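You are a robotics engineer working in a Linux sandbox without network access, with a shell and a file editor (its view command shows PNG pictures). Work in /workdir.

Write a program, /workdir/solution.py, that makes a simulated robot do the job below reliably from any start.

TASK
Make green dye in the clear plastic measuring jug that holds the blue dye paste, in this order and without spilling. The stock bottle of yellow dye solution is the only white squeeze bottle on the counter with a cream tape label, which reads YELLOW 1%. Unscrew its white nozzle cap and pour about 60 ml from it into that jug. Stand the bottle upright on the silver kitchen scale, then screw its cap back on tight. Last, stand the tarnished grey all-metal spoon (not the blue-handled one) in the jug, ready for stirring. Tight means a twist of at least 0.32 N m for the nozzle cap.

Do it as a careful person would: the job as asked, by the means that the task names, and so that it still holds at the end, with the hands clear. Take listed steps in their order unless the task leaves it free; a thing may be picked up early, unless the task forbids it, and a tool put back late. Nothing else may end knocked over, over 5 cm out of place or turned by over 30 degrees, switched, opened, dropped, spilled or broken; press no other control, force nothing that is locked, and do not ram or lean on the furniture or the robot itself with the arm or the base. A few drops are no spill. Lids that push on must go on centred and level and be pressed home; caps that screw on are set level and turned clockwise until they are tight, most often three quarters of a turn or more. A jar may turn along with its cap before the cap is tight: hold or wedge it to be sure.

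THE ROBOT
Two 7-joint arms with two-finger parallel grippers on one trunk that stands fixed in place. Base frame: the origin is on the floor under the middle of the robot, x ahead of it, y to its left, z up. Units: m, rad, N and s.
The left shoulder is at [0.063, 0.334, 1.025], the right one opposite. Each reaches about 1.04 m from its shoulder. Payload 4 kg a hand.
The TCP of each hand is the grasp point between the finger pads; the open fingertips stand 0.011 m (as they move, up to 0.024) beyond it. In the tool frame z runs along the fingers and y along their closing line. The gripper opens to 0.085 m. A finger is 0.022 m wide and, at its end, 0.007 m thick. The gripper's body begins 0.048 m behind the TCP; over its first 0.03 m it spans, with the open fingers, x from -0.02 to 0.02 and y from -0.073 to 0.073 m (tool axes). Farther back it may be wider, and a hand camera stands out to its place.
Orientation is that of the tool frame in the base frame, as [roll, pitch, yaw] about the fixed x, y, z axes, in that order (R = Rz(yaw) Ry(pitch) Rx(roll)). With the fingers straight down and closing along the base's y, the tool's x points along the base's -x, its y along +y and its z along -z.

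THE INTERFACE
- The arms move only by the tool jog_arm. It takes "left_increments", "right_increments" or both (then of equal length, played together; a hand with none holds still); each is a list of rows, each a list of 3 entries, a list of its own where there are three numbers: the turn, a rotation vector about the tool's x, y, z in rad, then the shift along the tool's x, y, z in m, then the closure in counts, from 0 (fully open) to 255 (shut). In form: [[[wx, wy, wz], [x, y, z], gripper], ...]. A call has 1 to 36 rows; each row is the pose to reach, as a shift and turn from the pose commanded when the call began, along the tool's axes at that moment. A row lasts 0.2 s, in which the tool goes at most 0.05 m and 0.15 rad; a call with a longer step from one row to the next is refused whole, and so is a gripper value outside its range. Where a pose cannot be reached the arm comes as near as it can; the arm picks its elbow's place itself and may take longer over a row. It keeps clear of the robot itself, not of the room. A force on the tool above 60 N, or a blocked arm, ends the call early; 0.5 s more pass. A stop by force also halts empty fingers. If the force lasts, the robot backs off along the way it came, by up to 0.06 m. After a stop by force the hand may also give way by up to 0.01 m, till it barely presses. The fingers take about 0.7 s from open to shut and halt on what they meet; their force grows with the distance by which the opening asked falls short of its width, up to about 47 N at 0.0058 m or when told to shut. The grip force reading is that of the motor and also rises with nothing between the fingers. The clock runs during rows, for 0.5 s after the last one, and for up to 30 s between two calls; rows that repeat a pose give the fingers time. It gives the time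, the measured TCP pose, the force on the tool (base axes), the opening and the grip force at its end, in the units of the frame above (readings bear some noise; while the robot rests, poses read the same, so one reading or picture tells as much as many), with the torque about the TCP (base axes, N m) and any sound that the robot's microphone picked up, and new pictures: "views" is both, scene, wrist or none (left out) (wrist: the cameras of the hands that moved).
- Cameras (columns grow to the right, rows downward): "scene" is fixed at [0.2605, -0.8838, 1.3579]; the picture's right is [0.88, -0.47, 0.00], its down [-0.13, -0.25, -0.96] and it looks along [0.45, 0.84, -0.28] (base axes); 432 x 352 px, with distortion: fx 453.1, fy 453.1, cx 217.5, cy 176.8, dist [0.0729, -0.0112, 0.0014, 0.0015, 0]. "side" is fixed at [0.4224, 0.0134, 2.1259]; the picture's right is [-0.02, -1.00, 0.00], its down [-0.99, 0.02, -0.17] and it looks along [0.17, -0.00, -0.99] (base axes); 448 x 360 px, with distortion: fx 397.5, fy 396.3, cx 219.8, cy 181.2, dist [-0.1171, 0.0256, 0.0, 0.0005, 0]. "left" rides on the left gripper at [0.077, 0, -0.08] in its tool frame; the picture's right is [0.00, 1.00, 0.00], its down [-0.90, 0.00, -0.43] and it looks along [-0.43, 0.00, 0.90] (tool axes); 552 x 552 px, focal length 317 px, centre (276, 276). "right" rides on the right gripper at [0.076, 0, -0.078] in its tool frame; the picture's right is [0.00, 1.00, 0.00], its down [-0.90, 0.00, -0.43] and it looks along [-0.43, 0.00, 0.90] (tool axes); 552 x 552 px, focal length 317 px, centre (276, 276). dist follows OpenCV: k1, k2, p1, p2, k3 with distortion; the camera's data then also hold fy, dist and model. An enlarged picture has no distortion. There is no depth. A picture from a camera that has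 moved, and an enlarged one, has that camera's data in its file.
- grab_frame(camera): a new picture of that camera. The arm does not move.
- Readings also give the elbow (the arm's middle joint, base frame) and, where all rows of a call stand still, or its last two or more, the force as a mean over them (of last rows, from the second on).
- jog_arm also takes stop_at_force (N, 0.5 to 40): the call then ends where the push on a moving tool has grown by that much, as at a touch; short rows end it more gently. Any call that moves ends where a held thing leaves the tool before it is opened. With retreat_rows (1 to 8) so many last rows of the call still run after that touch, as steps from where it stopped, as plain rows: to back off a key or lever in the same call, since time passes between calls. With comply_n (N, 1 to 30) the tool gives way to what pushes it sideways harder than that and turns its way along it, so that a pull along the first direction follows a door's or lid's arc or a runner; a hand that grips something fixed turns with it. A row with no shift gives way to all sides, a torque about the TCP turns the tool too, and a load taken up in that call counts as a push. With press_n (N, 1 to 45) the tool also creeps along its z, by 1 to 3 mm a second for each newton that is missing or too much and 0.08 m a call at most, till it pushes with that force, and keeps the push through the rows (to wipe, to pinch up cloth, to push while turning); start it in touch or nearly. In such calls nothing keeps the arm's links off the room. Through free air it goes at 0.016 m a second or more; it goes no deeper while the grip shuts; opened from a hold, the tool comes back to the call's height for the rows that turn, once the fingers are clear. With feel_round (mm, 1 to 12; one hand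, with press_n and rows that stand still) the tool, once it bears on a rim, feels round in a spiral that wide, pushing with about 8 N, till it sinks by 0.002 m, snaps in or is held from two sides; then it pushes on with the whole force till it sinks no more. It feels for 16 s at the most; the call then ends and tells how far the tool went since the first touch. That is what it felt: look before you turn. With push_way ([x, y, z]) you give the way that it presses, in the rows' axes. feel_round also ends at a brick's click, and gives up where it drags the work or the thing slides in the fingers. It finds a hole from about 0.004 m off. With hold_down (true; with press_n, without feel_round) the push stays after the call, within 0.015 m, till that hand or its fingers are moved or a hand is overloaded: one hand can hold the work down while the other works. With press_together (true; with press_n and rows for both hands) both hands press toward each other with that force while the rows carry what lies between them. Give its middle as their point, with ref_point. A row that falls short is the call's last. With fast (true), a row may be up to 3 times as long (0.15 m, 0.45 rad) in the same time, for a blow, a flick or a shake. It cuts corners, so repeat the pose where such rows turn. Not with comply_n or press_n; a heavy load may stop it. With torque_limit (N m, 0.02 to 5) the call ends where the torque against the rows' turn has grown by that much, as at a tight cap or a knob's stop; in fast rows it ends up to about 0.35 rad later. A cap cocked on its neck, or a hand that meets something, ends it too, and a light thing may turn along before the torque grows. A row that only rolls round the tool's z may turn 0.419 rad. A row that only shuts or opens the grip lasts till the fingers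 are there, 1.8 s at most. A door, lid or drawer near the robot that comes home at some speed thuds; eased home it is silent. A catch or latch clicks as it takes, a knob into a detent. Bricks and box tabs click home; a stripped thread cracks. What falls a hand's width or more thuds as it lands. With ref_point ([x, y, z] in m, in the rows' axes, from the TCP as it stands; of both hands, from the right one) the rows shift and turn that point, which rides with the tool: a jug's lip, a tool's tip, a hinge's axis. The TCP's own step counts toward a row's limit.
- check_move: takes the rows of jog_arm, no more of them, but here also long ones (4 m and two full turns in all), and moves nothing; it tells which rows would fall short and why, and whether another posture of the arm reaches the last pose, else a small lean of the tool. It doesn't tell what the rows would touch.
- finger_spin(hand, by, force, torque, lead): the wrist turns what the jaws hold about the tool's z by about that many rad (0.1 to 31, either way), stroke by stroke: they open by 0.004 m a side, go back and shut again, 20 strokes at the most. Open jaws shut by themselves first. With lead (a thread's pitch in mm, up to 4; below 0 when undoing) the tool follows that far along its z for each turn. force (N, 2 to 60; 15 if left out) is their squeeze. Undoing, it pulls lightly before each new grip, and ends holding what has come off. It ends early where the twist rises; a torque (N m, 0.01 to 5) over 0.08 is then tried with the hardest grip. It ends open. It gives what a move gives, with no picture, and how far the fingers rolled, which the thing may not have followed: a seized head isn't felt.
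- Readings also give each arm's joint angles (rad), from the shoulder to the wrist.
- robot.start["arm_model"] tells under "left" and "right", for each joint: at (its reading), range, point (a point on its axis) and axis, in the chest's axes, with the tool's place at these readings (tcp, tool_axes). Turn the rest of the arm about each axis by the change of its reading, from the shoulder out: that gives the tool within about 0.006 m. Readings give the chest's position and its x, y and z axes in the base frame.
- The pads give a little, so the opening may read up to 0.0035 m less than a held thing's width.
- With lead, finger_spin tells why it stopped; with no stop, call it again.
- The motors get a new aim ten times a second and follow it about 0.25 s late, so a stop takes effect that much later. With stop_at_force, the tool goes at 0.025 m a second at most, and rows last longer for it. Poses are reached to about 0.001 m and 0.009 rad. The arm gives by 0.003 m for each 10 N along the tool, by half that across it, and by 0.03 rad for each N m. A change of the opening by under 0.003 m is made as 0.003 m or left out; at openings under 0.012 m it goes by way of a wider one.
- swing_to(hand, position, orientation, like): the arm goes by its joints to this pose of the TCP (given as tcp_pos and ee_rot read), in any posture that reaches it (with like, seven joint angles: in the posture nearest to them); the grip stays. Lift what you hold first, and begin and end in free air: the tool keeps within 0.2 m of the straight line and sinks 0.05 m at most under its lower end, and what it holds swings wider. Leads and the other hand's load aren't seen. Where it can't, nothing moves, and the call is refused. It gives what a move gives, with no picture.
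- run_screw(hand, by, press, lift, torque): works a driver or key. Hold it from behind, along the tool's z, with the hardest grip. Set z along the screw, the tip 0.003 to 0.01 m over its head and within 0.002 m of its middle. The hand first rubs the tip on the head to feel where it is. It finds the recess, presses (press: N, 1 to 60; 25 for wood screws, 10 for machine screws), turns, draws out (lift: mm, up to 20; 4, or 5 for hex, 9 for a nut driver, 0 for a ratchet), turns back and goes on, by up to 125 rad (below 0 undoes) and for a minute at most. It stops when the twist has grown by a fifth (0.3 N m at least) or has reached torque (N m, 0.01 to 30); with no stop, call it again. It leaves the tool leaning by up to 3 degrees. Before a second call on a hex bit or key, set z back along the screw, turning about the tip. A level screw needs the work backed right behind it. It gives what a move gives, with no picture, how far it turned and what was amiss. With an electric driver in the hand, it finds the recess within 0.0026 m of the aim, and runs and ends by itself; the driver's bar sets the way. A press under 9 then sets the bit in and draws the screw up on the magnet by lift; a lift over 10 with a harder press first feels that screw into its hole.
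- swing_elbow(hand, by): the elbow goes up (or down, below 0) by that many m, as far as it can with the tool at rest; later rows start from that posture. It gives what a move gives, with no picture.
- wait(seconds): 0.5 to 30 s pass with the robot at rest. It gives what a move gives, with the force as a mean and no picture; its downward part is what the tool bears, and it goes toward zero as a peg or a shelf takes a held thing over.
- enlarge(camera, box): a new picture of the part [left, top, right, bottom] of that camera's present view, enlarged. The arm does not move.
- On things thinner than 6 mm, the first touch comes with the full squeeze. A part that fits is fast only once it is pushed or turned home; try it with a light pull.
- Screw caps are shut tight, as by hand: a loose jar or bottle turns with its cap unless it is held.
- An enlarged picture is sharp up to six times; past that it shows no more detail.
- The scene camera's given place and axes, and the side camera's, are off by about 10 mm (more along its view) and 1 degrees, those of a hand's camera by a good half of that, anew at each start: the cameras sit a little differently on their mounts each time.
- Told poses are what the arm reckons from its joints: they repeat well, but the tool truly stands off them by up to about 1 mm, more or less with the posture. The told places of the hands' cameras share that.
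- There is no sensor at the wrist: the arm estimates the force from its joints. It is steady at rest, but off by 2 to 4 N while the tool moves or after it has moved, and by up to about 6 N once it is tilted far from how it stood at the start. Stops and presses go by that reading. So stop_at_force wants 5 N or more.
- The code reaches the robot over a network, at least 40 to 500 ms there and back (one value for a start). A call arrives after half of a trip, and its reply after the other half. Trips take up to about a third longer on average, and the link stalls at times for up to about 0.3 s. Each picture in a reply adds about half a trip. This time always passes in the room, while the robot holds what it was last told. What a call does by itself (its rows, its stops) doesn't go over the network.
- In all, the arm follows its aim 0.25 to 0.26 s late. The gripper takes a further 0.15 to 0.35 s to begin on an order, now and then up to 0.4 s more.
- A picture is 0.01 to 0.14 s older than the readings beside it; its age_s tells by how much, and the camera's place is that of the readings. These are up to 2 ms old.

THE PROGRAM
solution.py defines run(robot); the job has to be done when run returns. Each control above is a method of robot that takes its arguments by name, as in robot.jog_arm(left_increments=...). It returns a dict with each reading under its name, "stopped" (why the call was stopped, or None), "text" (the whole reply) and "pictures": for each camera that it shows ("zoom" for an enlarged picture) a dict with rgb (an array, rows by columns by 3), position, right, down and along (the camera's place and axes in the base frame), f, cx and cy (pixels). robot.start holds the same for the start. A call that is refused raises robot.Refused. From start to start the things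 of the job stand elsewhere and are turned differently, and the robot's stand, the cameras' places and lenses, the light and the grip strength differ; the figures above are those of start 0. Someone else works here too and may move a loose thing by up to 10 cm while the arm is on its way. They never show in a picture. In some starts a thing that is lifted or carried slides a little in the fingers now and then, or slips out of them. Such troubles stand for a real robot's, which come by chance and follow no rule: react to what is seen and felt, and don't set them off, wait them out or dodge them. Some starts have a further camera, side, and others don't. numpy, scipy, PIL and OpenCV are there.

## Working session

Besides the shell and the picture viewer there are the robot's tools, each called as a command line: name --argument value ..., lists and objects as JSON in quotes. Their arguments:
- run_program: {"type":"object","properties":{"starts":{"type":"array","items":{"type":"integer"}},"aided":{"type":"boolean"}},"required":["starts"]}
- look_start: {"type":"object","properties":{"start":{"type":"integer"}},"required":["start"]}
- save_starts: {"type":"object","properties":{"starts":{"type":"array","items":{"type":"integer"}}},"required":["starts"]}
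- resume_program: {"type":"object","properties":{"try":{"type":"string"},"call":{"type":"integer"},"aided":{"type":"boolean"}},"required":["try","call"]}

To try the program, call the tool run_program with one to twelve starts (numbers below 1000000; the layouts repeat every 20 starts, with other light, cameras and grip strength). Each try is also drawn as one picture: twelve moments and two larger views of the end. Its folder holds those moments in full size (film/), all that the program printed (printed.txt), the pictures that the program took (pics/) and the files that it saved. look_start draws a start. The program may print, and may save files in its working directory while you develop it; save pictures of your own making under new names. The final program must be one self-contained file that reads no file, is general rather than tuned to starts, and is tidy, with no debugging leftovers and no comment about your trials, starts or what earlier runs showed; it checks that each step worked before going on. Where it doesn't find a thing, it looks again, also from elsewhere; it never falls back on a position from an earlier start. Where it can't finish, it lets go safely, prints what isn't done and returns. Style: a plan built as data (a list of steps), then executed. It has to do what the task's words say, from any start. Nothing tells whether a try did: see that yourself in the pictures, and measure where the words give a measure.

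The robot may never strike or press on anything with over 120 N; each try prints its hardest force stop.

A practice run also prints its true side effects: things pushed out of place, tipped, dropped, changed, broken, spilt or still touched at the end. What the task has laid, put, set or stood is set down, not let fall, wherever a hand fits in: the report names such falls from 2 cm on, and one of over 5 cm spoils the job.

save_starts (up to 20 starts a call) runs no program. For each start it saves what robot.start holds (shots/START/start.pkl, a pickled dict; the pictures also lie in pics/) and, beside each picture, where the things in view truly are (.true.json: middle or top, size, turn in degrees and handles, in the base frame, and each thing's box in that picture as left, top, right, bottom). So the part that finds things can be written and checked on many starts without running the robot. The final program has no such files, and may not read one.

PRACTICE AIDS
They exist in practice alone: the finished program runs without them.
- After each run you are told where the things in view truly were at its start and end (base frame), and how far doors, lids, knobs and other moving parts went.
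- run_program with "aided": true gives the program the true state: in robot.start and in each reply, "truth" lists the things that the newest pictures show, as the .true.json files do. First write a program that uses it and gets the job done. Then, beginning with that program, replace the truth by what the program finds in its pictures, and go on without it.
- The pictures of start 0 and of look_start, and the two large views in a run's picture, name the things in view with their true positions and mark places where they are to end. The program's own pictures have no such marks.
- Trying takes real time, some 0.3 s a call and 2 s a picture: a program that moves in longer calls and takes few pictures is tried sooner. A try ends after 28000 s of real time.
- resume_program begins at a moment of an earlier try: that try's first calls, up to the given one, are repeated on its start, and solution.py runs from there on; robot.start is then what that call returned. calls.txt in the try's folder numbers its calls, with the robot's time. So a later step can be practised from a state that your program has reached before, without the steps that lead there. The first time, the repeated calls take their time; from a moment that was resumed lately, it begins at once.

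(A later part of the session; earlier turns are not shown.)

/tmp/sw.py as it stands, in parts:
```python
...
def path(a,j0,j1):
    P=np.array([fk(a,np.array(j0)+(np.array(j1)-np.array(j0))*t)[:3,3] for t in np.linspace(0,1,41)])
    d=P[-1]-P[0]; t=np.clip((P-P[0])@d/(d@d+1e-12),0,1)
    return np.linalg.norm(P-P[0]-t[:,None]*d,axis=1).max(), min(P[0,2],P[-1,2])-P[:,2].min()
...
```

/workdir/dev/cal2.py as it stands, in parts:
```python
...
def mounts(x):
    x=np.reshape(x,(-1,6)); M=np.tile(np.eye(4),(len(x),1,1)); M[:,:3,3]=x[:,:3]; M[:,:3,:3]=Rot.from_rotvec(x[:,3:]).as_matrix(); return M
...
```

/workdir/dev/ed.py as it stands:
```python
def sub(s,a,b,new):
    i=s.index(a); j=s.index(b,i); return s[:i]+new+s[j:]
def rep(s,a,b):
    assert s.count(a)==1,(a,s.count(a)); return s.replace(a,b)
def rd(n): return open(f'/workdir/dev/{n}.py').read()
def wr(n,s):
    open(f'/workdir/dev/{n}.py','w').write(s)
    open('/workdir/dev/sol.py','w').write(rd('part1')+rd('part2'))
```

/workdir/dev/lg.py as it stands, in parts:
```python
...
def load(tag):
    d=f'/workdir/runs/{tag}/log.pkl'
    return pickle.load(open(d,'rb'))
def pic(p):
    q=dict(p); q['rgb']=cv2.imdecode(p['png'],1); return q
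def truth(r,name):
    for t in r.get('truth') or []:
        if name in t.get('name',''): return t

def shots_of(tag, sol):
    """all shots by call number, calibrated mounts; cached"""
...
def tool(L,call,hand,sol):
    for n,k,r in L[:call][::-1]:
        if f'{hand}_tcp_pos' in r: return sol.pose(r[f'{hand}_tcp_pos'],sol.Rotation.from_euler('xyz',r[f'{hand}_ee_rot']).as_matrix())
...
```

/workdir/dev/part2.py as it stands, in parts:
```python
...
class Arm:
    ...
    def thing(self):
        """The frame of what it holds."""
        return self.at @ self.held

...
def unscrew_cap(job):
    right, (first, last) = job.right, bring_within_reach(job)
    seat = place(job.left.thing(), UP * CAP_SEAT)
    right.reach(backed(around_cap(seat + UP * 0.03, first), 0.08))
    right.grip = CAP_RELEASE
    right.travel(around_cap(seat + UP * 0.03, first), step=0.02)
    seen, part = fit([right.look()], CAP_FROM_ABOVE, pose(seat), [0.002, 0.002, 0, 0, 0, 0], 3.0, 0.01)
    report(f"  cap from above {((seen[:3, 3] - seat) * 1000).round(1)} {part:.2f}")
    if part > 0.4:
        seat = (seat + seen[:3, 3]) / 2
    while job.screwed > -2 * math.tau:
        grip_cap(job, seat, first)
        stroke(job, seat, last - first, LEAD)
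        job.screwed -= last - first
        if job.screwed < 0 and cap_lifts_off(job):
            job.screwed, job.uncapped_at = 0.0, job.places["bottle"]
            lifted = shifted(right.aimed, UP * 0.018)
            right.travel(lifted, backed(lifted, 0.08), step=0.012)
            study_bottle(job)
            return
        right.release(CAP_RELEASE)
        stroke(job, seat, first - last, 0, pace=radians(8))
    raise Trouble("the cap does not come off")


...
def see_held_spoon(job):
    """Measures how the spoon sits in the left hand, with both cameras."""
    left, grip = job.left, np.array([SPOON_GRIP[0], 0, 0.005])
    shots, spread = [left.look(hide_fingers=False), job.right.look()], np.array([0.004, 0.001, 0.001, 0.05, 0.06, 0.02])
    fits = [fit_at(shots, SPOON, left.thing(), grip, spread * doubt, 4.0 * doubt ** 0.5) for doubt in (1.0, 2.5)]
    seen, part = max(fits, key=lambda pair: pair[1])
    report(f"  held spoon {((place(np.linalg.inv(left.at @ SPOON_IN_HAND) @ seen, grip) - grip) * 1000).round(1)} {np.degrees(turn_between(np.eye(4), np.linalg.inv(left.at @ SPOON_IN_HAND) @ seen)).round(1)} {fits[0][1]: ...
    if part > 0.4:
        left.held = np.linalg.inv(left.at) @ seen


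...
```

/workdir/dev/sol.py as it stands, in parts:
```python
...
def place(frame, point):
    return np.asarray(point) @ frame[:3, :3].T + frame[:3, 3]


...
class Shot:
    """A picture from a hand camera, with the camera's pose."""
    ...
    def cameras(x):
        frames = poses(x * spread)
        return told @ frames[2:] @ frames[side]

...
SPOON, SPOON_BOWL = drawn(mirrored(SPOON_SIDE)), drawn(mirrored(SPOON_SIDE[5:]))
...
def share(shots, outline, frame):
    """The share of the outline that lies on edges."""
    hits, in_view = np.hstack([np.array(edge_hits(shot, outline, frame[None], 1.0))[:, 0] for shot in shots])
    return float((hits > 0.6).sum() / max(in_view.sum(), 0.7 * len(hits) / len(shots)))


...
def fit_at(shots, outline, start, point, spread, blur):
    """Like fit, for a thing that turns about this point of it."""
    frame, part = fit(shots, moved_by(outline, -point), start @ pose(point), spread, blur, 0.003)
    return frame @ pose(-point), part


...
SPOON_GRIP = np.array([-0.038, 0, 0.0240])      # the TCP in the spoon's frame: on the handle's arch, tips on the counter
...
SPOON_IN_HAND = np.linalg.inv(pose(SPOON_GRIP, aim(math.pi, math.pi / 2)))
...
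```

```bash
cd /workdir; cat runs/020_start29/lines.txt; for s in 25 27 28 33 34 35 36 37 38 39 40; do echo "--- $s"; grep -E "approach|refused|missed|stopped|poured|cap gap|spoon stands|held spoon" runs/020_start$s/lines.txt | cut -c1-150; done
```

```text
  0     0 == find the bottle, jug, scale and spoon
 20    61  10 views, 976 features, mounts [array([ 1.1,  3.6, -7.9]), array([-2.2, -0.1, -4.9])]
 20    61  bottle at [ 0.5866 -0.2066] 0
 20    61  jug at [ 0.5997 -0.0205] -153
 20    61  scale at [ 0.6981 -0.3482] 0
 20    61  spoon at [0.5915 0.4411] -85
 20    61 == take hold of the stock bottle
 20    61  approach -10.0 merit 0.030
 24    91  bottle near [ 0.589  -0.2075] 0.69
 26    93  bottle near [ 0.5885 -0.2073] 0.68
 29    98  standing bottle 0.62
 29    98  held bottle [-0.8 -0.3  1.1] [-0.2  0.2  0. ]
 29    98 == unscrew its cap
 32   110  cap from above [-2.1  1.2  0. ] 0.59
 56   166  held cap [-0.5 -0.6 -1.8] [-0.8  1.  -0. ] 0.91
 57   168  pull lifts the left hand by 0.0
 59   170  standing bottle 0.68
 59   170  held bottle [-0.2 -0.  -0.9] [-0.  -0.9  0. ]
 59   170 == pour 60 ml into the jug
 62   176  bottle fits [0.63, 0.64, 0.63, 0.64, 0.61, 0.25, 0.24, 0.21]
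 62   176  held bottle [-1.6 -0.1 -1. ] [-0.2 -2.2  1. ]
 64   181  bottle fits [0.77, 0.77, 0.77, 0.77, 0.77, 0.3, 0.28, 0.18]
 64   181  held bottle [-1.2 -0.6 -1.3] [ 0.1 -1.8 -0.2]
 66   185  jug near [ 0.5986 -0.0214] 0.68
 69   189  bottle fits [0.83, 0.83, 0.83, 0.84, 0.84, 0.37, 0.3, 0.18]
 69   189  held bottle [-1.2  0.1 -1.6] [ 0.  -1.8 -0.4]
 69   189  level [(169.5, 0.043)] noise 0.0019
 71   195  bottle fits [0.8, 0.8, 0.79, 0.79, 0.79, 0.74, 0.21, 0.13]
 71   195  held bottle [-1.7 -0.6 -1.5] [ 0.4 -1.7  3.2]
 72   195  jug near [ 0.5989 -0.0215] 0.69
 74   206  tilt 84.92 reached 84.73
 77   215  bottle fits [0.76, 0.76, 0.76, 0.76, 0.75, 0.31, 0.27, 0.17]
 77   215  held bottle [-1.4  0.2 -1.3] [ 0.  -1.7  0.2]
 77   215  level [(109.5, 0.047)] noise 0.0016
 77   215  full 169.5 now 109.5 poured 60.0 lag 2.21
 77   215 == stand the bottle on the scale
 79   218  scale near [ 0.698  -0.3497] 0.88
 79   218  approach -40.0 merit 0.030
 81   220  bottle fits [0.77, 0.77, 0.77, 0.77, 0.76, 0.18, 0.28, 0.16]
 81   220  held bottle [-1.3  0.2 -1.5] [ 0.1 -1.7 -0.3]
 83   226  bottle fits [0.78, 0.78, 0.77, 0.78, 0.78, 0.73, 0.26, 0.27]
 83   226  held bottle [-3.3 -0.2 -4.4] [-0.2 -3.7 -1.2]
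 84   226  scale near [ 0.6981 -0.3496] 0.74
 86   231  bottle fits [0.83, 0.83, 0.83, 0.83, 0.83, 0.39, 0.25, 0.27]
 86   231  held bottle [-3.  -0.4 -4. ] [-0.2 -3.5  2. ]
 88   236  left stopped: stopped in row 7 (left hand): the force on the tool changed by as much as was asked; the commanded pose now lies on the row's line, as far along as the tool got
 88   236  touched True at 0.3 mm
 91   240  bottle fits [0.79, 0.79, 0.79, 0.79, 0.79, 0.25, 0.26, 0.14]
 91   240  stands [ 0.69   -0.3505  0.9171] lean 0.8
 94   246  standing bottle 0.81
 94   246  held bottle [-0.4 -0.6  0.4] [-0.1 -0.5 -0. ]
 94   246 == screw its cap on tight
 97   251  held cap [-0.4  0.9 -1.9] [ 0.2 -0.8 -0. ] 0.95
 97   251  neck [-0.7  1.4  0.6] 0.95
 99   256  miss [ 0.3 -0.1 -0. ] held up [-0.2  0.3  1.5]
101   259  cap gap 4.8 0.86
101   259  held up [-0.1  0.1  1.3]
102   262  turned 95 twist -0.15 slack -0.16
107   273  turned 191 twist 0.23 slack -0.32
112   285  turned 287 twist 0.16 slack -0.30
117   297  turned 383 twist 0.11 slack -0.24
122   310  right stopped: stopped in row 23 (right hand): the torque grew by the amount asked; the commanded pose is now the measured one
122   310  turned 446 twist -0.32 slack -0.21
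123   312  right stopped: stopped in row 4 (right hand): the torque grew by the amount asked; the commanded pose is now the measured one
124   312  cap gap 0.4 0.91
126   316 == let go of the bottle
130   327  bottle near [ 0.6889 -0.3496] 0.71
131   330 == peek
133   330 == pick up the grey spoon
136   341  spoon near [0.5932 0.4443] 0.84
138   343  spoon near [0.5926 0.4466] 0.81
143   354 == stand the spoon in the jug
145   355  jug near [ 0.5991 -0.0215] 0.64
148   367  jug near [ 0.5995 -0.0212] 0.76
150   367  held spoon [ 4.5  1.3 -2.3] [3.1 0.7 1.3] 0.60 0.62 width 0.0137
153   371  held spoon [ 5.9  1.  -2.8] [-1.3  0.8  0.9] 0.56 0.52 width 0.0137
156   374  held spoon [ 3.9  0.9 -6.6] [-9.   6.3  0.5] 0.45 0.52 width 0.0137
161   381  spoon stands [0.592 0.019 0.904] [-0.14  0.62 -0.77] 0.65
161   381 == take the hands clear
165   389 == done, with about 60 ml poured
rss 717 MB cpu 26
--- 25
 20    58  approach -10.0 merit 0.030
 77   196  full 152.0 now 95.0 poured 57.0 lag 2.51
 79   199  approach -40.0 merit 0.030
 88   214  left stopped: stopped in row 8 (left hand): the force on the tool changed by as much as was asked; the commanded pose now lies on the row's
101   233  cap gap 5.0 0.65
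122   284  right stopped: stopped in row 24 (right hand): the torque grew by the amount asked; the commanded pose is now the measured one
123   285  right stopped: stopped in row 4 (right hand): the torque grew by the amount asked; the commanded pose is now the measured one
124   285  cap gap -0.4 0.63
150   336  held spoon [ 2.7  0.2 -0.4] [ 2.9  0.4 -0.2] 0.69 0.69 width 0.0132
153   338  held spoon [ 3.2 -0.2 -1.4] [-2.9  0.4 -0.5] 0.60 0.61 width 0.0132
156   341  held spoon [ 3.2  0.  -1.2] [-1.8  0.1 -0.4] 0.51 0.51 width 0.0132
161   346  spoon stands [0.641 0.015 0.904] [-0.16  0.62 -0.77] 0.70
165   353 == done, with about 57 ml poured
--- 27
 20    58  approach -5.0 merit 0.022
 77   208  full 124.0 now 65.0 poured 59.0 lag 2.42
 79   212  approach -40.0 merit 0.030
 88   229  left stopped: stopped in row 8 (left hand): the force on the tool changed by as much as was asked; the commanded pose now lies on the row's
101   251  cap gap 4.6 0.97
122   302  right stopped: stopped in row 24 (right hand): the torque grew by the amount asked; the commanded pose is now the measured one
123   304  right stopped: stopped in row 4 (right hand): the torque grew by the amount asked; the commanded pose is now the measured one
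124   304  cap gap 0.2 0.70
150   357  held spoon [-0.   0.2 -0.9] [4.2 0.3 0.8] 0.61 0.62 width 0.0133
153   360  held spoon [ 2.3 -0.3 -4.7] [-0.3 -1.9  0.1] 0.61 0.59 width 0.0133
156   363  held spoon [ 2.8 -0.4 -4.7] [-0.  -1.8  0.1] 0.54 0.54 width 0.0133
161   369  spoon stands [0.591 0.013 0.905] [-0.16  0.62 -0.77] 0.69
165   377 == done, with about 59 ml poured
--- 28
 20    60  approach -10.0 merit 0.030
 77   211  full 141.5 now 83.0 poured 58.5 lag 2.36
 79   214  approach -40.0 merit 0.030
 88   232  left stopped: stopped in row 9 (left hand): the force on the tool changed by as much as was asked; the commanded pose now lies on the row's
101   253  cap gap 4.8 1.01
122   304  right stopped: stopped in row 25 (right hand): the torque grew by the amount asked; the commanded pose is now the measured one
123   306  right stopped: stopped in row 4 (right hand): the torque grew by the amount asked; the commanded pose is now the measured one
124   306  cap gap 0.4 0.87
150   354  held spoon [ 1.2 -0.8 -1.7] [2.7 0.6 0.4] 0.62 0.62 width 0.0128
153   357  held spoon [ 1.9 -0.5 -2.8] [-1.2  0.7  0.2] 0.54 0.57 width 0.0128
156   360  held spoon [-1.8 -0.2 -2.5] [ 0.1 -1.4  0.3] 0.52 0.52 width 0.0128
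161   368  spoon stands [0.644 0.014 0.903] [-0.15  0.62 -0.77] 0.69
165   376 == done, with about 58 ml poured
--- 33
 20    58  approach 12.5 merit 0.024
 77   206  full 145.0 now 84.0 poured 61.0 lag 2.39
 79   210  approach -40.0 merit 0.030
 88   227  left stopped: stopped in row 7 (left hand): the force on the tool changed by as much as was asked; the commanded pose now lies on the row's
101   248  cap gap 4.8 1.12
122   298  right stopped: stopped in row 21 (right hand): the torque grew by the amount asked; the commanded pose is now the measured one
123   301  right stopped: stopped in row 8 (right hand): the torque grew by the amount asked; the commanded pose is now the measured one
124   301  cap gap 0.6 0.75
150   352  held spoon [ 0.4  1.2 -1.4] [ 3.1  0.8 -0.1] 0.66 0.65 width 0.0127
153   356  held spoon [ 0.9  1.  -4.5] [-1.7 -0.5  0.3] 0.61 0.59 width 0.0127
156   358  held spoon [-0.3  1.7 -2.6] [-0.1  0.3  0.2] 0.51 0.51 width 0.0127
161   365  spoon stands [0.593 0.012 0.901] [-0.15  0.61 -0.78] 0.69
165   372 == done, with about 61 ml poured
--- 34
 20    56  approach -10.0 merit 0.030
 77   194  full 165.5 now 106.5 poured 59.0 lag 2.39
 79   197  approach -40.0 merit 0.030
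 88   211  left stopped: stopped in row 8 (left hand): the force on the tool changed by as much as was asked; the commanded pose now lies on the row's
101   228  cap gap 4.8 0.92
122   274  right stopped: stopped in row 21 (right hand): the torque grew by the amount asked; the commanded pose is now the measured one
123   277  right stopped: stopped in row 7 (right hand): the torque grew by the amount asked; the commanded pose is now the measured one
124   277  cap gap 0.4 1.13
150   319  held spoon [ 1.4  0.6 -1.5] [3.4 0.4 0.1] 0.65 0.65 width 0.0133
153   322  held spoon [ 2.1  0.2 -2.4] [-4.1  0.5 -0.9] 0.62 0.57 width 0.0133
156   324  held spoon [ 3.2  0.1 -4.7] [-1.3 -1.4 -0.5] 0.54 0.55 width 0.0133
161   329  spoon stands [0.591 0.014 0.904] [-0.16  0.62 -0.77] 0.66
165   335 == done, with about 59 ml poured
--- 35
 20    66  approach -5.0 merit 0.029
 77   207  full 166.0 now 104.0 poured 62.0 lag 2.04
 79   211  approach -40.0 merit 0.030
 88   226  left stopped: stopped in row 9 (left hand): the force on the tool changed by as much as was asked; the commanded pose now lies on the row's
101   247  cap gap 4.8 1.01
122   296  right stopped: stopped in row 26 (right hand): the torque grew by the amount asked; the commanded pose is now the measured one
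123   297  right stopped: stopped in row 3 (right hand): the torque grew by the amount asked; the commanded pose is now the measured one
124   297  cap gap 0.4 0.89
150   344  held spoon [ 0.3  1.1 -2.5] [ 3.  -0.   0.2] 0.70 0.71 width 0.0131
153   347  held spoon [ 0.8  0.6 -2.2] [2.8 0.  0.1] 0.59 0.55 width 0.0131
156   349  held spoon [ 0.9  1.7 -3. ] [ 0.7 -0.5 -0.2] 0.51 0.50 width 0.0131
161   355  spoon stands [0.591 0.013 0.904] [-0.15  0.62 -0.77] 0.69
165   363 == done, with about 62 ml poured
--- 36
 20    58  approach 7.5 merit 0.025
 77   202  full 151.0 now 94.0 poured 57.0 lag 2.42
 79   205  approach -40.0 merit 0.030
 88   221  left stopped: stopped in row 8 (left hand): the force on the tool changed by as much as was asked; the commanded pose now lies on the row's
101   242  cap gap 5.0 0.80
122   292  right stopped: stopped in row 21 (right hand): the torque grew by the amount asked; the commanded pose is now the measured one
123   294  right stopped: stopped in row 4 (right hand): the torque grew by the amount asked; the commanded pose is now the measured one
124   294  cap gap 0.8 1.03
150   347  held spoon [-1.  -0.1 -2.5] [2.1 1.5 0. ] 0.61 0.62 width 0.0127
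153   351  held spoon [-0.2 -0.7 -3.1] [-4.6  1.5 -0.6] 0.64 0.57 width 0.0127
156   354  held spoon [-0.3 -0.5 -3. ] [-4.7  1.4 -0.6] 0.51 0.51 width 0.0127
161   360  spoon stands [0.643 0.014 0.904] [-0.15  0.62 -0.77] 0.70
165   368 == done, with about 57 ml poured
--- 37
 20    60  approach 0.0 merit 0.027
 77   207  full 170.0 now 108.5 poured 61.5 lag 2.17
 79   210  approach -40.0 merit 0.030
 88   227  left stopped: stopped in row 7 (left hand): the force on the tool changed by as much as was asked; the commanded pose now lies on the row's
101   248  cap gap 4.8 0.89
122   302  right stopped: stopped in row 24 (right hand): the torque grew by the amount asked; the commanded pose is now the measured one
123   303  right stopped: stopped in row 3 (right hand): the torque grew by the amount asked; the commanded pose is now the measured one
124   303  cap gap 0.6 1.06
150   352  held spoon [ 1.  -0.1 -0.9] [2.2 0.4 1.1] 0.66 0.66 width 0.0133
153   356  held spoon [ 1.1 -0.1 -2.5] [-4.2  0.3  0.1] 0.64 0.57 width 0.0133
156   359  held spoon [ 0.4 -0.8 -2. ] [-2.7 -0.3  0.1] 0.54 0.51 width 0.0133
161   366  spoon stands [0.591 0.014 0.904] [-0.16  0.62 -0.77] 0.70
165   374 == done, with about 62 ml poured
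--- 38
 20    57  approach 7.5 merit 0.025
 77   194  full 138.0 now 82.0 poured 56.0 lag 2.43
 79   197  approach -40.0 merit 0.030
 88   211  left stopped: stopped in row 6 (left hand): the force on the tool changed by as much as was asked; the commanded pose now lies on the row's
101   229  cap gap 4.8 0.89
122   276  right stopped: stopped in row 25 (right hand): the torque grew by the amount asked; the commanded pose is now the measured one
123   277  right stopped: stopped in row 3 (right hand): the torque grew by the amount asked; the commanded pose is now the measured one
124   277  cap gap -0.4 0.80
150   325  held spoon [-1.3  0.9 -2.6] [ 3.3  1.5 -0.3] 0.64 0.63 width 0.0125
153   328  held spoon [-1.4  0.4 -2.6] [ 1.7  1.4 -0.2] 0.55 0.55 width 0.0125
156   330  held spoon [-3.   1.  -3.1] [-0.1  1.2  0.1] 0.48 0.46 width 0.0125
161   336  spoon stands [0.591 0.015 0.903] [-0.15  0.62 -0.77] 0.68
165   342 == done, with about 56 ml poured
--- 39
 20    60  approach 12.5 merit 0.013
 77   203  full 171.0 now 112.0 poured 59.0 lag 2.50
 79   206  approach -40.0 merit 0.030
 88   222  left stopped: stopped in row 9 (left hand): the force on the tool changed by as much as was asked; the commanded pose now lies on the row's
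101   242  cap gap 5.0 0.99
122   291  right stopped: stopped in row 20 (right hand): the torque grew by the amount asked; the commanded pose is now the measured one
123   292  right stopped: stopped in row 4 (right hand): the torque grew by the amount asked; the commanded pose is now the measured one
124   292  cap gap 1.2 0.81
150   343  held spoon [ 5.5 -1.4 -1. ] [ 2.6 -0.  -0.4] 0.67 0.67 width 0.0137
153   346  held spoon [ 6.  -1.1 -2.3] [-4.2  0.3 -0.6] 0.65 0.63 width 0.0137
156   349  held spoon [ 5.2 -0.6 -2.1] [-4.4  0.2 -0.6] 0.55 0.55 width 0.0137
161   355  spoon stands [ 0.642 -0.036  0.903] [-0.16  0.62 -0.77] 0.70
165   362 == done, with about 59 ml poured
--- 40
 20    60  approach -10.0 merit 0.030
 77   209  full 172.5 now 111.5 poured 61.0 lag 2.45
 79   212  approach -40.0 merit 0.030
 88   230  left stopped: stopped in row 7 (left hand): the force on the tool changed by as much as was asked; the commanded pose now lies on the row's
101   251  cap gap 4.8 1.07
122   304  right stopped: stopped in row 25 (right hand): the torque grew by the amount asked; the commanded pose is now the measured one
123   305  right stopped: stopped in row 4 (right hand): the torque grew by the amount asked; the commanded pose is now the measured one
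124   305  cap gap 0.4 0.83
150   360  held spoon [-1.5 -0.3 -1.4] [2.8 0.  0.5] 0.67 0.67 width 0.0133
153   363  held spoon [ 0.6 -0.2 -5.1] [-2.1 -1.5  0.2] 0.60 0.62 width 0.0133
156   366  held spoon [ 0.   0.2 -4.3] [-1.1 -1.2  0.2] 0.54 0.54 width 0.0133
161   373  spoon stands [0.643 0.014 0.906] [-0.15  0.62 -0.77] 0.70
165   382 == done, with about 61 ml poured
```

```bash
cd /workdir/dev; cat show.py; cat lg.py; cat tr.py; python tr.py 020_start29 146 165
```

```text
import sys; sys.path.insert(0,'/workdir/dev')
from lg import *
# usage: show.py tag out cols size calls...
tag,out,cols,size=sys.argv[1],sys.argv[2],int(sys.argv[3]),int(sys.argv[4])
L=load(tag)['log']; ims=[]
for c in map(int,sys.argv[5:]):
    for cam,p in L[c-1][2]['pictures'].items():
        im=cv2.resize(pic(p)['rgb'][...,::-1].copy(),(size,size),interpolation=cv2.INTER_AREA if size<552 else cv2.INTER_CUBIC)
        cv2.putText(im,f'{c} {cam}',(5,18),0,.6,(0,255,255),2); ims.append(im)
while len(ims)%cols: ims.append(ims[0]*0)
cv2.imwrite(out,np.vstack([np.hstack(ims[i:i+cols]) for i in range(0,len(ims),cols)]))
import pickle,sys,numpy as np,cv2,glob
np.set_printoptions(precision=4,suppress=True,linewidth=190)
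def load(tag):
    d=f'/workdir/runs/{tag}/log.pkl'
    return pickle.load(open(d,'rb'))
def pic(p):
    q=dict(p); q['rgb']=cv2.imdecode(p['png'],1); return q
def truth(r,name):
    for t in r.get('truth') or []:
        if name in t.get('name',''): return t

def shots_of(tag, sol):
    """all shots by call number, calibrated mounts; cached"""
    import os
    D=load(tag); L=D['log']; cache=f'/tmp/mounts_{tag}.pkl'
    grabs=[(i+1,k['camera'],pic(r['pictures'][k['camera']])) for i,(n,k,r) in enumerate(L) if n=='grab_frame']
    if os.path.exists(cache): mounts=pickle.load(open(cache,'rb'))
    else:
        n=int([l for l in D['lines'] if 'views' in l][0].split()[2])
        mounts,_=sol.calibrate([sol.Shot(p,h,np.eye(4)) for c,h,p in grabs[:n]]); pickle.dump(mounts,open(cache,'wb'))
    return L,mounts,{c:(h,p) for c,h,p in grabs}
def tool(L,call,hand,sol):
    for n,k,r in L[:call][::-1]:
        if f'{hand}_tcp_pos' in r: return sol.pose(r[f'{hand}_tcp_pos'],sol.Rotation.from_euler('xyz',r[f'{hand}_ee_rot']).as_matrix())
def overlay(shot,items,box=None,zoom=3,gain=None):
    box=box or (0,0,552,552)
    im=shot.rgb[box[1]:box[3],box[0]:box[2],::-1]
    if gain: im=(im-gain[0])*255/(gain[1]-gain[0])
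    im=cv2.resize(np.uint8(np.clip(im,0,255)),None,fx=zoom,fy=zoom,interpolation=cv2.INTER_CUBIC)
    for (outline,frame),col in zip(items,[(0,0,255),(0,200,0),(255,0,0)]):
        eye=(np.linalg.inv(frame)@shot.pose)[None,:3,3]
        P,_=outline(np.float32(eye)); uv=shot.project(P[0]@frame[:3,:3].T+frame[:3,3])
        for u in (uv-box[:2]+0.5)*zoom-0.5: cv2.circle(im,(int(round(u[0]*4)),int(round(u[1]*4))),6,col,-1,cv2.LINE_AA,2)
    return im
import sys; sys.path.insert(0,'/workdir/dev')
from lg import *
L=load(sys.argv[1])['log']; a,b=int(sys.argv[2]),int(sys.argv[3]); names=sys.argv[4:] or ['mixing jug','dye stock bottle','nozzle cap']
last={}
for i,(n,k,r) in enumerate(L):
    out=[]
    for nm in names:
        t=truth(r,nm)
        if t:
            v=(t.get('top') or t.get('centre'),t.get('yaw'),t.get('tilt'))
            if v!=last.get(nm) : out.append(f'{nm[:3]}{v}'); last[nm]=v
    if a<=i+1<=b:
        h='left' if (k.get('hand')=='left' or 'left_increments' in k or k.get('camera')=='left') else 'right'
        print(i+1,n[:5],h[0],round(r.get('clock',0)),*( [r[h+'_tcp_pos'],r[h+'_force'],r[h+'_grip_width']] if 'clock' in r else []),*out,(r.get('stopped') or '')[:150], r.get('sound') or '')
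146 swing l 365 [0.571, 0.0826, 1.1854] [0.3, -1.2, -1.3] 0.0137  
147 jog_a l 367 [0.6051, -0.0428, 1.1756] [0.7, -1.4, -1.1] 0.0137  
148 grab_ r 0  
149 grab_ l 0  
150 grab_ r 0  
151 jog_a l 371 [0.6055, -0.0431, 1.0901] [0.1, 0.1, -1.5] 0.0137  
152 grab_ l 0  
153 grab_ r 0  
154 jog_a l 374 [0.6067, -0.0425, 1.0463] [0.8, -0.9, -0.2] 0.0137  
155 grab_ l 0  
156 grab_ r 0  
157 jog_a l 378 [0.6098, -0.04, 1.0374] [0.8, -1.1, -0.4] 0.0137 mix([0.599, -0.016, 0.904], -149.0, None)  
158 jog_a l 379 [0.6097, -0.0399, 1.0379] [0.6, -0.8, 0.8] 0.0347  
159 jog_a l 381 [0.6043, 0.0401, 1.0978] [-0.9, -2.2, -0.7] 0.0347  
160 grab_ l 0  
161 grab_ r 0  
162 jog_a l 384 [0.6043, 0.0397, 1.0976] [-0.8, -2.1, -0.4] 0.085  
163 jog_a l 386 [0.4792, 0.1001, 1.1794] [-1.4, -1.9, -0.7] 0.085  
164 jog_a r 388 [0.4443, -0.2424, 1.1394] [0.4, 0.6, 0.1] 0.085  
165 jog_a r 389 [0.4441, -0.2502, 1.1804] [1.2, -0.4, 0.1] 0.085  
```

```bash
cd /workdir/dev; python - <<'E'
from lg import *
L=load('020_start29')['log']
ims=[]
for c in (149,152,155):
    p=pic(L[c-1][2]['pictures']['left'])['rgb'][...,::-1]
    ims.append(cv2.resize(p[200:460,150:410].copy(),(480,480),interpolation=cv2.INTER_CUBIC))
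row=[]
for c in (150,153,156):
    p=pic(L[c-1][2]['pictures']['right'])['rgb'][...,::-1]
    row.append(cv2.resize(p[60:320,150:410].copy(),(480,480),interpolation=cv2.INTER_CUBIC))
cv2.imwrite('/workdir/m.png',np.vstack([np.hstack(ims),np.hstack(row)]))
for c in (147,151,154,157,158,159):
    t=truth(L[c-1][2],'tarnished'); print(c,t and {k:t[k] for k in t if k not in('box',)})
E
```

```text
147 {'name': 'tarnished spoon', 'centre': [0.603, -0.038, 1.128], 'size': [0.188, 0.039, 0.009], 'yaw': 106.0, 'tilt': 59, 'foot_top_z': [1.045, 1.212]}
151 {'name': 'tarnished spoon', 'centre': [0.605, -0.038, 1.043], 'size': [0.188, 0.039, 0.009], 'yaw': 104.0, 'tilt': 59, 'foot_top_z': [0.96, 1.126]}
154 {'name': 'tarnished spoon', 'centre': [0.605, -0.038, 0.999], 'size': [0.188, 0.039, 0.009], 'yaw': 105.0, 'tilt': 59, 'foot_top_z': [0.916, 1.082]}
157 {'name': 'tarnished spoon', 'centre': [0.604, -0.031, 0.991], 'size': [0.188, 0.039, 0.009], 'yaw': 105.0, 'tilt': 54, 'foot_top_z': [0.912, 1.071]}
158 {'name': 'tarnished spoon', 'centre': [0.604, -0.037, 0.979], 'size': [0.188, 0.039, 0.009], 'yaw': 103.0, 'tilt': 50, 'foot_top_z': [0.903, 1.054]}
159 {'name': 'tarnished spoon', 'centre': [0.604, -0.037, 0.979], 'size': [0.188, 0.039, 0.009], 'yaw': 103.0, 'tilt': 50, 'foot_top_z': [0.903, 1.054]}
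```

View /workdir/m.png

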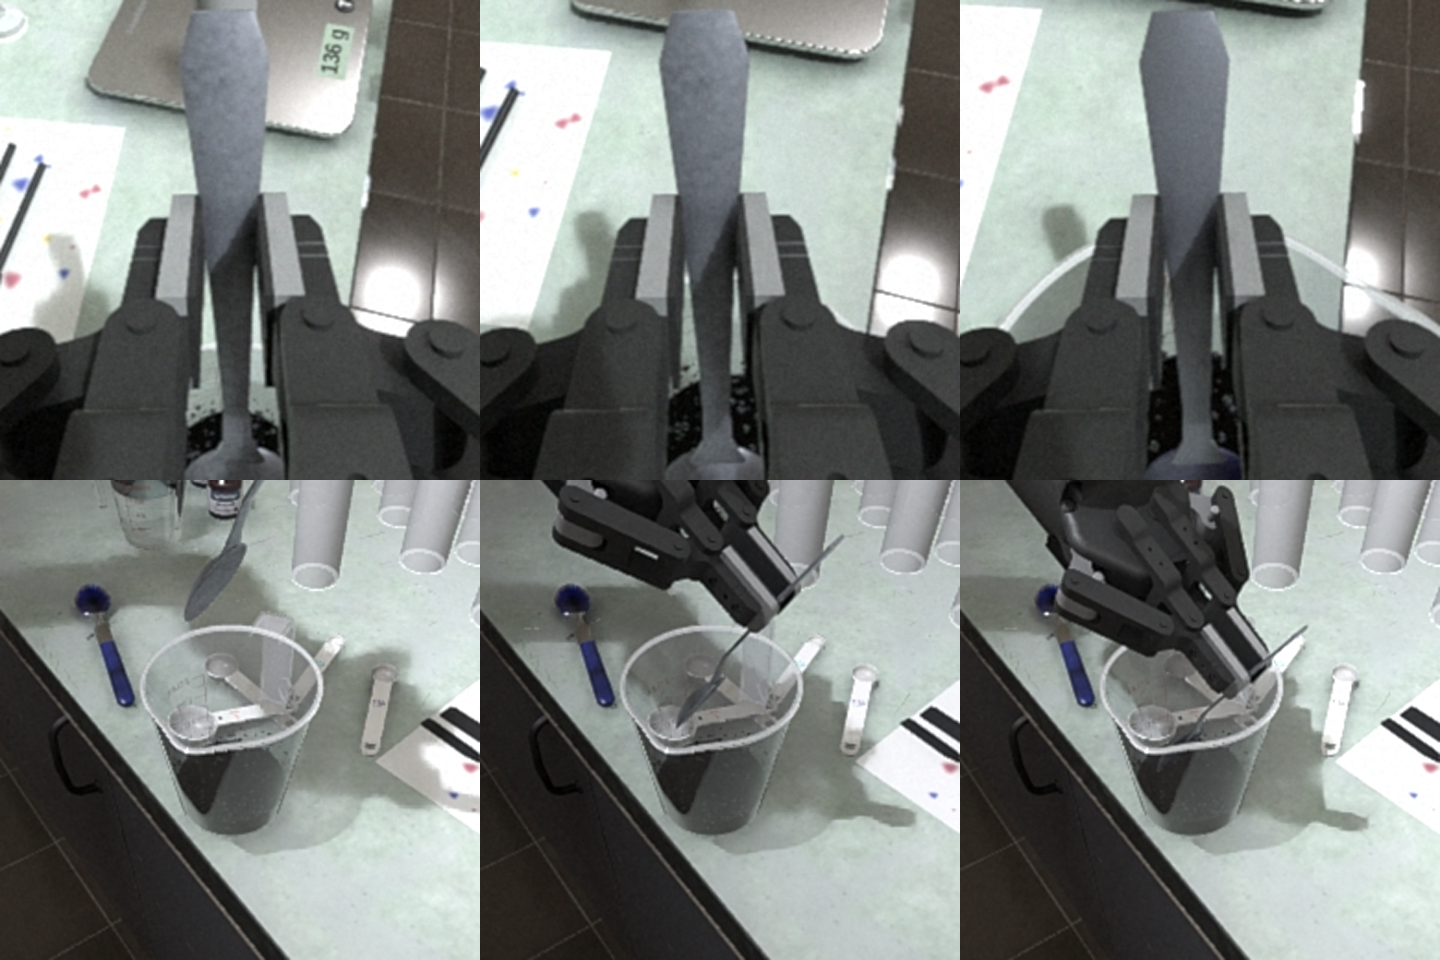

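```bash
cd /workdir/dev; cat > /tmp/sp.py <<'E'
import sys; sys.path.insert(0,'/workdir/dev')
from lg import *
import sol
from sol import *
sol.report=lambda t:None
for s in (25,27,28,29,33,34,35,36,37,38,39,40):
    tag=f'020_start{s}'; L,mounts,G=shots_of(tag,sol)
    held=SPOON_IN_HAND.copy(); grip=np.array([SPOON_GRIP[0],0,0.005]); spread=np.array([0.004,0.001,0.001,0.05,0.06,0.02])
    out=[]
    for c,tc in ((149,147),(152,151),(155,154)):
        shots=[Shot(G[c][1],'left',mounts['left'],False),Shot(G[c+1][1],'right',mounts['right'])]
        at=tool(L,c,'left',sol); cur=at@held
        t=truth(L[tc-1][2],'tarnished')
        fits=[fit_at(shots,SPOON,cur,grip,spread*d,4*d**.5) for d in (1,2.5)]
        seen,part=max(fits,key=lambda p:p[1]); old=share(shots,SPOON,cur)
        def err(f): return f'{(place(f,[0,0,0.004])-t["centre"]).round(4)*1000} {math.degrees(math.asin(-f[2,0]))-t["tilt"]:.0f}'
        out.append(f'   old {old:.2f} {err(cur)} | near {fits[0][1]:.2f} {err(fits[0][0])} | wide {fits[1][1]:.2f} {err(fits[1][0])}')
        if c==149: held=np.linalg.inv(at)@seen
    print(s); print('\n'.join(out))
E
python /tmp/sp.py
```

```text
25
   old 0.47 [ 0.1 -1.2  1.5] 0 | near 0.69 [-0.2 -0.5 -1.1] 1 | wide 0.69 [-0.2 -0.5 -1.1] 0
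   old 0.57 [-0.6 -1.  -1.7] 0 | near 0.60 [-0.2 -1.  -1.6] 0 | wide 0.61 [ 0.2 -1.3 -2.6] 0
   old 0.50 [-0.3 -1.2 -1.3] -0 | near 0.51 [ 0.1 -1.2 -1.9] -0 | wide 0.51 [ 0.1 -1.2 -2. ] -0
27
   old 0.53 [-0.3 -0.9  0.5] -0 | near 0.61 [-0.9 -2.   0. ] 0 | wide 0.62 [-0.8 -2.   0. ] 0
   old 0.49 [-0.4 -2.6  0.4] 0 | near 0.61 [ 1.  -3.1 -2.8] -2 | wide 0.59 [ 1.  -3.1 -2.9] -2
   old 0.40 [ 0.1 -1.9  0.9] 0 | near 0.54 [ 1.4 -2.3 -2.7] -2 | wide 0.54 [ 1.5 -2.3 -2.8] -2
28
   old 0.36 [ 0.5  0.7 -1.2] -0 | near 0.62 [ 1.3 -0.3 -3.3] 0 | wide 0.62 [ 1.3 -0.4 -3.3] 0
   old 0.52 [ 1.9 -0.3 -3.5] -0 | near 0.54 [ 1.8 -0.9 -4.3] -0 | wide 0.57 [ 1.9 -0.9 -4.7] -0
   old 0.40 [ 1.  -0.1 -2.9] 0 | near 0.54 [ 0.8 -1.2  0.3] -2 | wide 0.52 [ 0.8 -1.2  0.1] -2
29
   old 0.33 [ 1.5 -2.5  4.7] 0 | near 0.60 [-0.7 -3.  -0.4] 1 | wide 0.62 [-0.7 -3.1 -0.5] 1
   old 0.48 [-0.4 -2.3 -1. ] -0 | near 0.56 [ 0.3 -1.8 -2.5] 0 | wide 0.52 [ 0.7 -2.7 -4.5] -1
   old 0.44 [-1.2 -2.3 -0.8] 0 | near 0.45 [-0.5 -2.5 -1.7] 0 | wide 0.51 [-0.4 -3.8 -0.7] -3
33
   old 0.36 [-0.   0.9  0.1] -1 | near 0.66 [-0.9 -0.8 -1.2] -0 | wide 0.65 [-0.9 -0.8 -1.2] -0
   old 0.51 [-0.8 -0.8 -0.9] -0 | near 0.61 [-0.2 -2.3 -2.6] -1 | wide 0.59 [-0.1 -2.4 -2.7] -2
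   old 0.43 [-0.4 -1.3 -1.1] 0 | near 0.50 [-0.7 -2.5 -0.8] -0 | wide 0.51 [-0.7 -2.5 -0.8] -0
34
   old 0.42 [-0.3 -0.7  0.3] -0 | near 0.65 [-0.8 -1.6 -1.8] 0 | wide 0.65 [-0.8 -1.7 -1.9] 0
   old 0.56 [-0.4 -2.2 -1.7] -0 | near 0.62 [ 0.8 -2.2 -2.7] -0 | wide 0.57 [ 1.  -3.2 -4.6] -2
   old 0.47 [-0.7 -2.1 -1.3] -0 | near 0.52 [ 0.3 -1.9 -0.3] -1 | wide 0.56 [ 0.3 -2.7 -4. ] -2
35
   old 0.41 [-0.4 -0.2  1.2] -0 | near 0.70 [-1.2 -2.4 -0.2] -0 | wide 0.71 [-1.2 -2.5 -0.3] -0
   old 0.53 [-1.4 -3.1 -0.2] -0 | near 0.59 [-1.  -2.4 -0.5] 0 | wide 0.55 [-0.3 -3.8 -3.1] -2
   old 0.44 [-0.8 -3.3 -0. ] 0 | near 0.50 [-1.1 -3.3 -0.7] -0 | wide 0.50 [-1.1 -3.3 -0.7] -0
36
   old 0.32 [-0.4  1.4 -0.9] -1 | near 0.61 [ 0.5 -2.  -1.7] 0 | wide 0.62 [ 0.6 -2.  -1.8] 0
   old 0.52 [ 0.3 -2.5 -1.6] 0 | near 0.64 [ 1.4 -2.2 -2.5] 0 | wide 0.57 [ 1.8 -3.3 -4.2] -1
   old 0.49 [ 0.1 -2.1 -1.7] 0 | near 0.52 [ 1.  -1.9 -2.5] -0 | wide 0.51 [ 1.  -1.9 -2.5] -0
37
   old 0.57 [ 0.7 -0.8  0.1] -0 | near 0.66 [ 0.2 -1.5 -1.3] 0 | wide 0.66 [ 0.3 -1.5 -1.3] 0
   old 0.49 [ 0.5 -0.9 -0.4] 0 | near 0.64 [ 1.5 -1.8 -1.3] 0 | wide 0.57 [ 1.9 -2.4 -3.8] -1
   old 0.39 [-0.5 -0.9 -0.7] -0 | near 0.54 [ 0.9 -1.3 -0.3] -1 | wide 0.53 [ 0.9 -1.4 -0.6] -1
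38
   old 0.20 [-0.4  3.6 -1.8] -2 | near 0.64 [-0.2 -0.3 -2.4] -1 | wide 0.63 [-0.2 -0.4 -2.5] -1
   old 0.53 [-0.8 -0.6 -2.6] -1 | near 0.55 [-0.3 -0.4 -2.5] -1 | wide 0.55 [-0.1 -1.3 -2.5] -0
   old 0.45 [ 0.2 -1.1 -2.6] 0 | near 0.48 [ 0.3 -2.3 -1.3] -0 | wide 0.46 [ 0.2 -2.3 -1.3] -0
39
   old 0.39 [ 0.  -2.6  4.5] 0 | near 0.67 [ 1.1 -0.3 -0.7] 0 | wide 0.67 [ 1.1 -0.3 -0.7] 0
   old 0.61 [ 0.9 -0.4 -1.2] 0 | near 0.65 [ 1.1 -1.4 -2.3] 1 | wide 0.63 [ 1.4 -2.1 -4.6] -1
   old 0.49 [ 1.3 -0.4 -1.5] -0 | near 0.56 [ 0.7 -1.2 -1.5] -0 | wide 0.55 [ 0.9 -1.7 -1.8] 0
40
   old 0.47 [ 0.  -1.8  1. ] 0 | near 0.67 [ 0.4 -3.6  1.6] 0 | wide 0.67 [ 0.4 -3.7  1.6] -0
   old 0.54 [ 0.8 -3.6  1.7] 0 | near 0.60 [ 0.8 -3.2  0.9] 0 | wide 0.62 [ 1.4 -4.8 -1.5] -1
   old 0.51 [ 0.3 -2.7  1.8] -1 | near 0.55 [-0.  -2.5  1. ] -0 | wide 0.54 [ 0.3 -3.8 -0.5] -2
```

```bash
cd /workdir/dev; cp part1.py part1_v20.py; cp part2.py part2_v20.py; python - <<'E'
from ed import *
s=rd('part2')
s=rep(s,'''    """Measures how the spoon sits in the left hand, with both cameras."""''','''    """Looks with both cameras at how the spoon sits in the left hand, and takes note of a clear change."""''')
s=rep(s,'''    if part > 0.4:
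        left.held = np.linalg.inv(left.at) @ seen
''','''    if part > max(0.4, share(shots, SPOON, left.thing()) + 0.18):
        left.held = np.linalg.inv(left.at) @ seen
''')
wr('part2',s)
E
grep -v '^\s*report(' sol.py | awk 'length>120{print NR": "length": "$0}'
```

```text
307: 129: CAP_FROM_ABOVE = lathed(rings=[(0.0188, -0.002, -180, 180, 40), (0.0047, 0.0015, -180, 180, 12), (0.0022, 0.021, -180, 180, 12)])
328: 123:     return (field[..., 0] * (ty * ty - tx * tx) - field[..., 1] * 2 * tx * ty) / (tx * tx + ty * ty + 1e-12), field[..., 2]
402: 122:     starts = [pose([*grid[cell][:2], COUNTER], turn(UP * yaws[best[cell]])) for cell in peaks(np.max(worth, 0), 9, count)]
508: 123:     return lambda eyes: [np.hstack([own, np.tile(more, (len(eyes), 1, 1))]) for own, more in zip(HELD_BOTTLE(eyes), marks)]
980: 121:         seen, part = fit([shot], CAP_FROM_ABOVE, right.thing(), np.multiply([0.002, 0.002, 0.002, 0.05, 0.05, 0], doubt),
1258: 121: SPOON_GRIP = np.array([-0.038, 0, 0.0240])      # the TCP in the spoon's frame: on the handle's arch, tips on the counter
```

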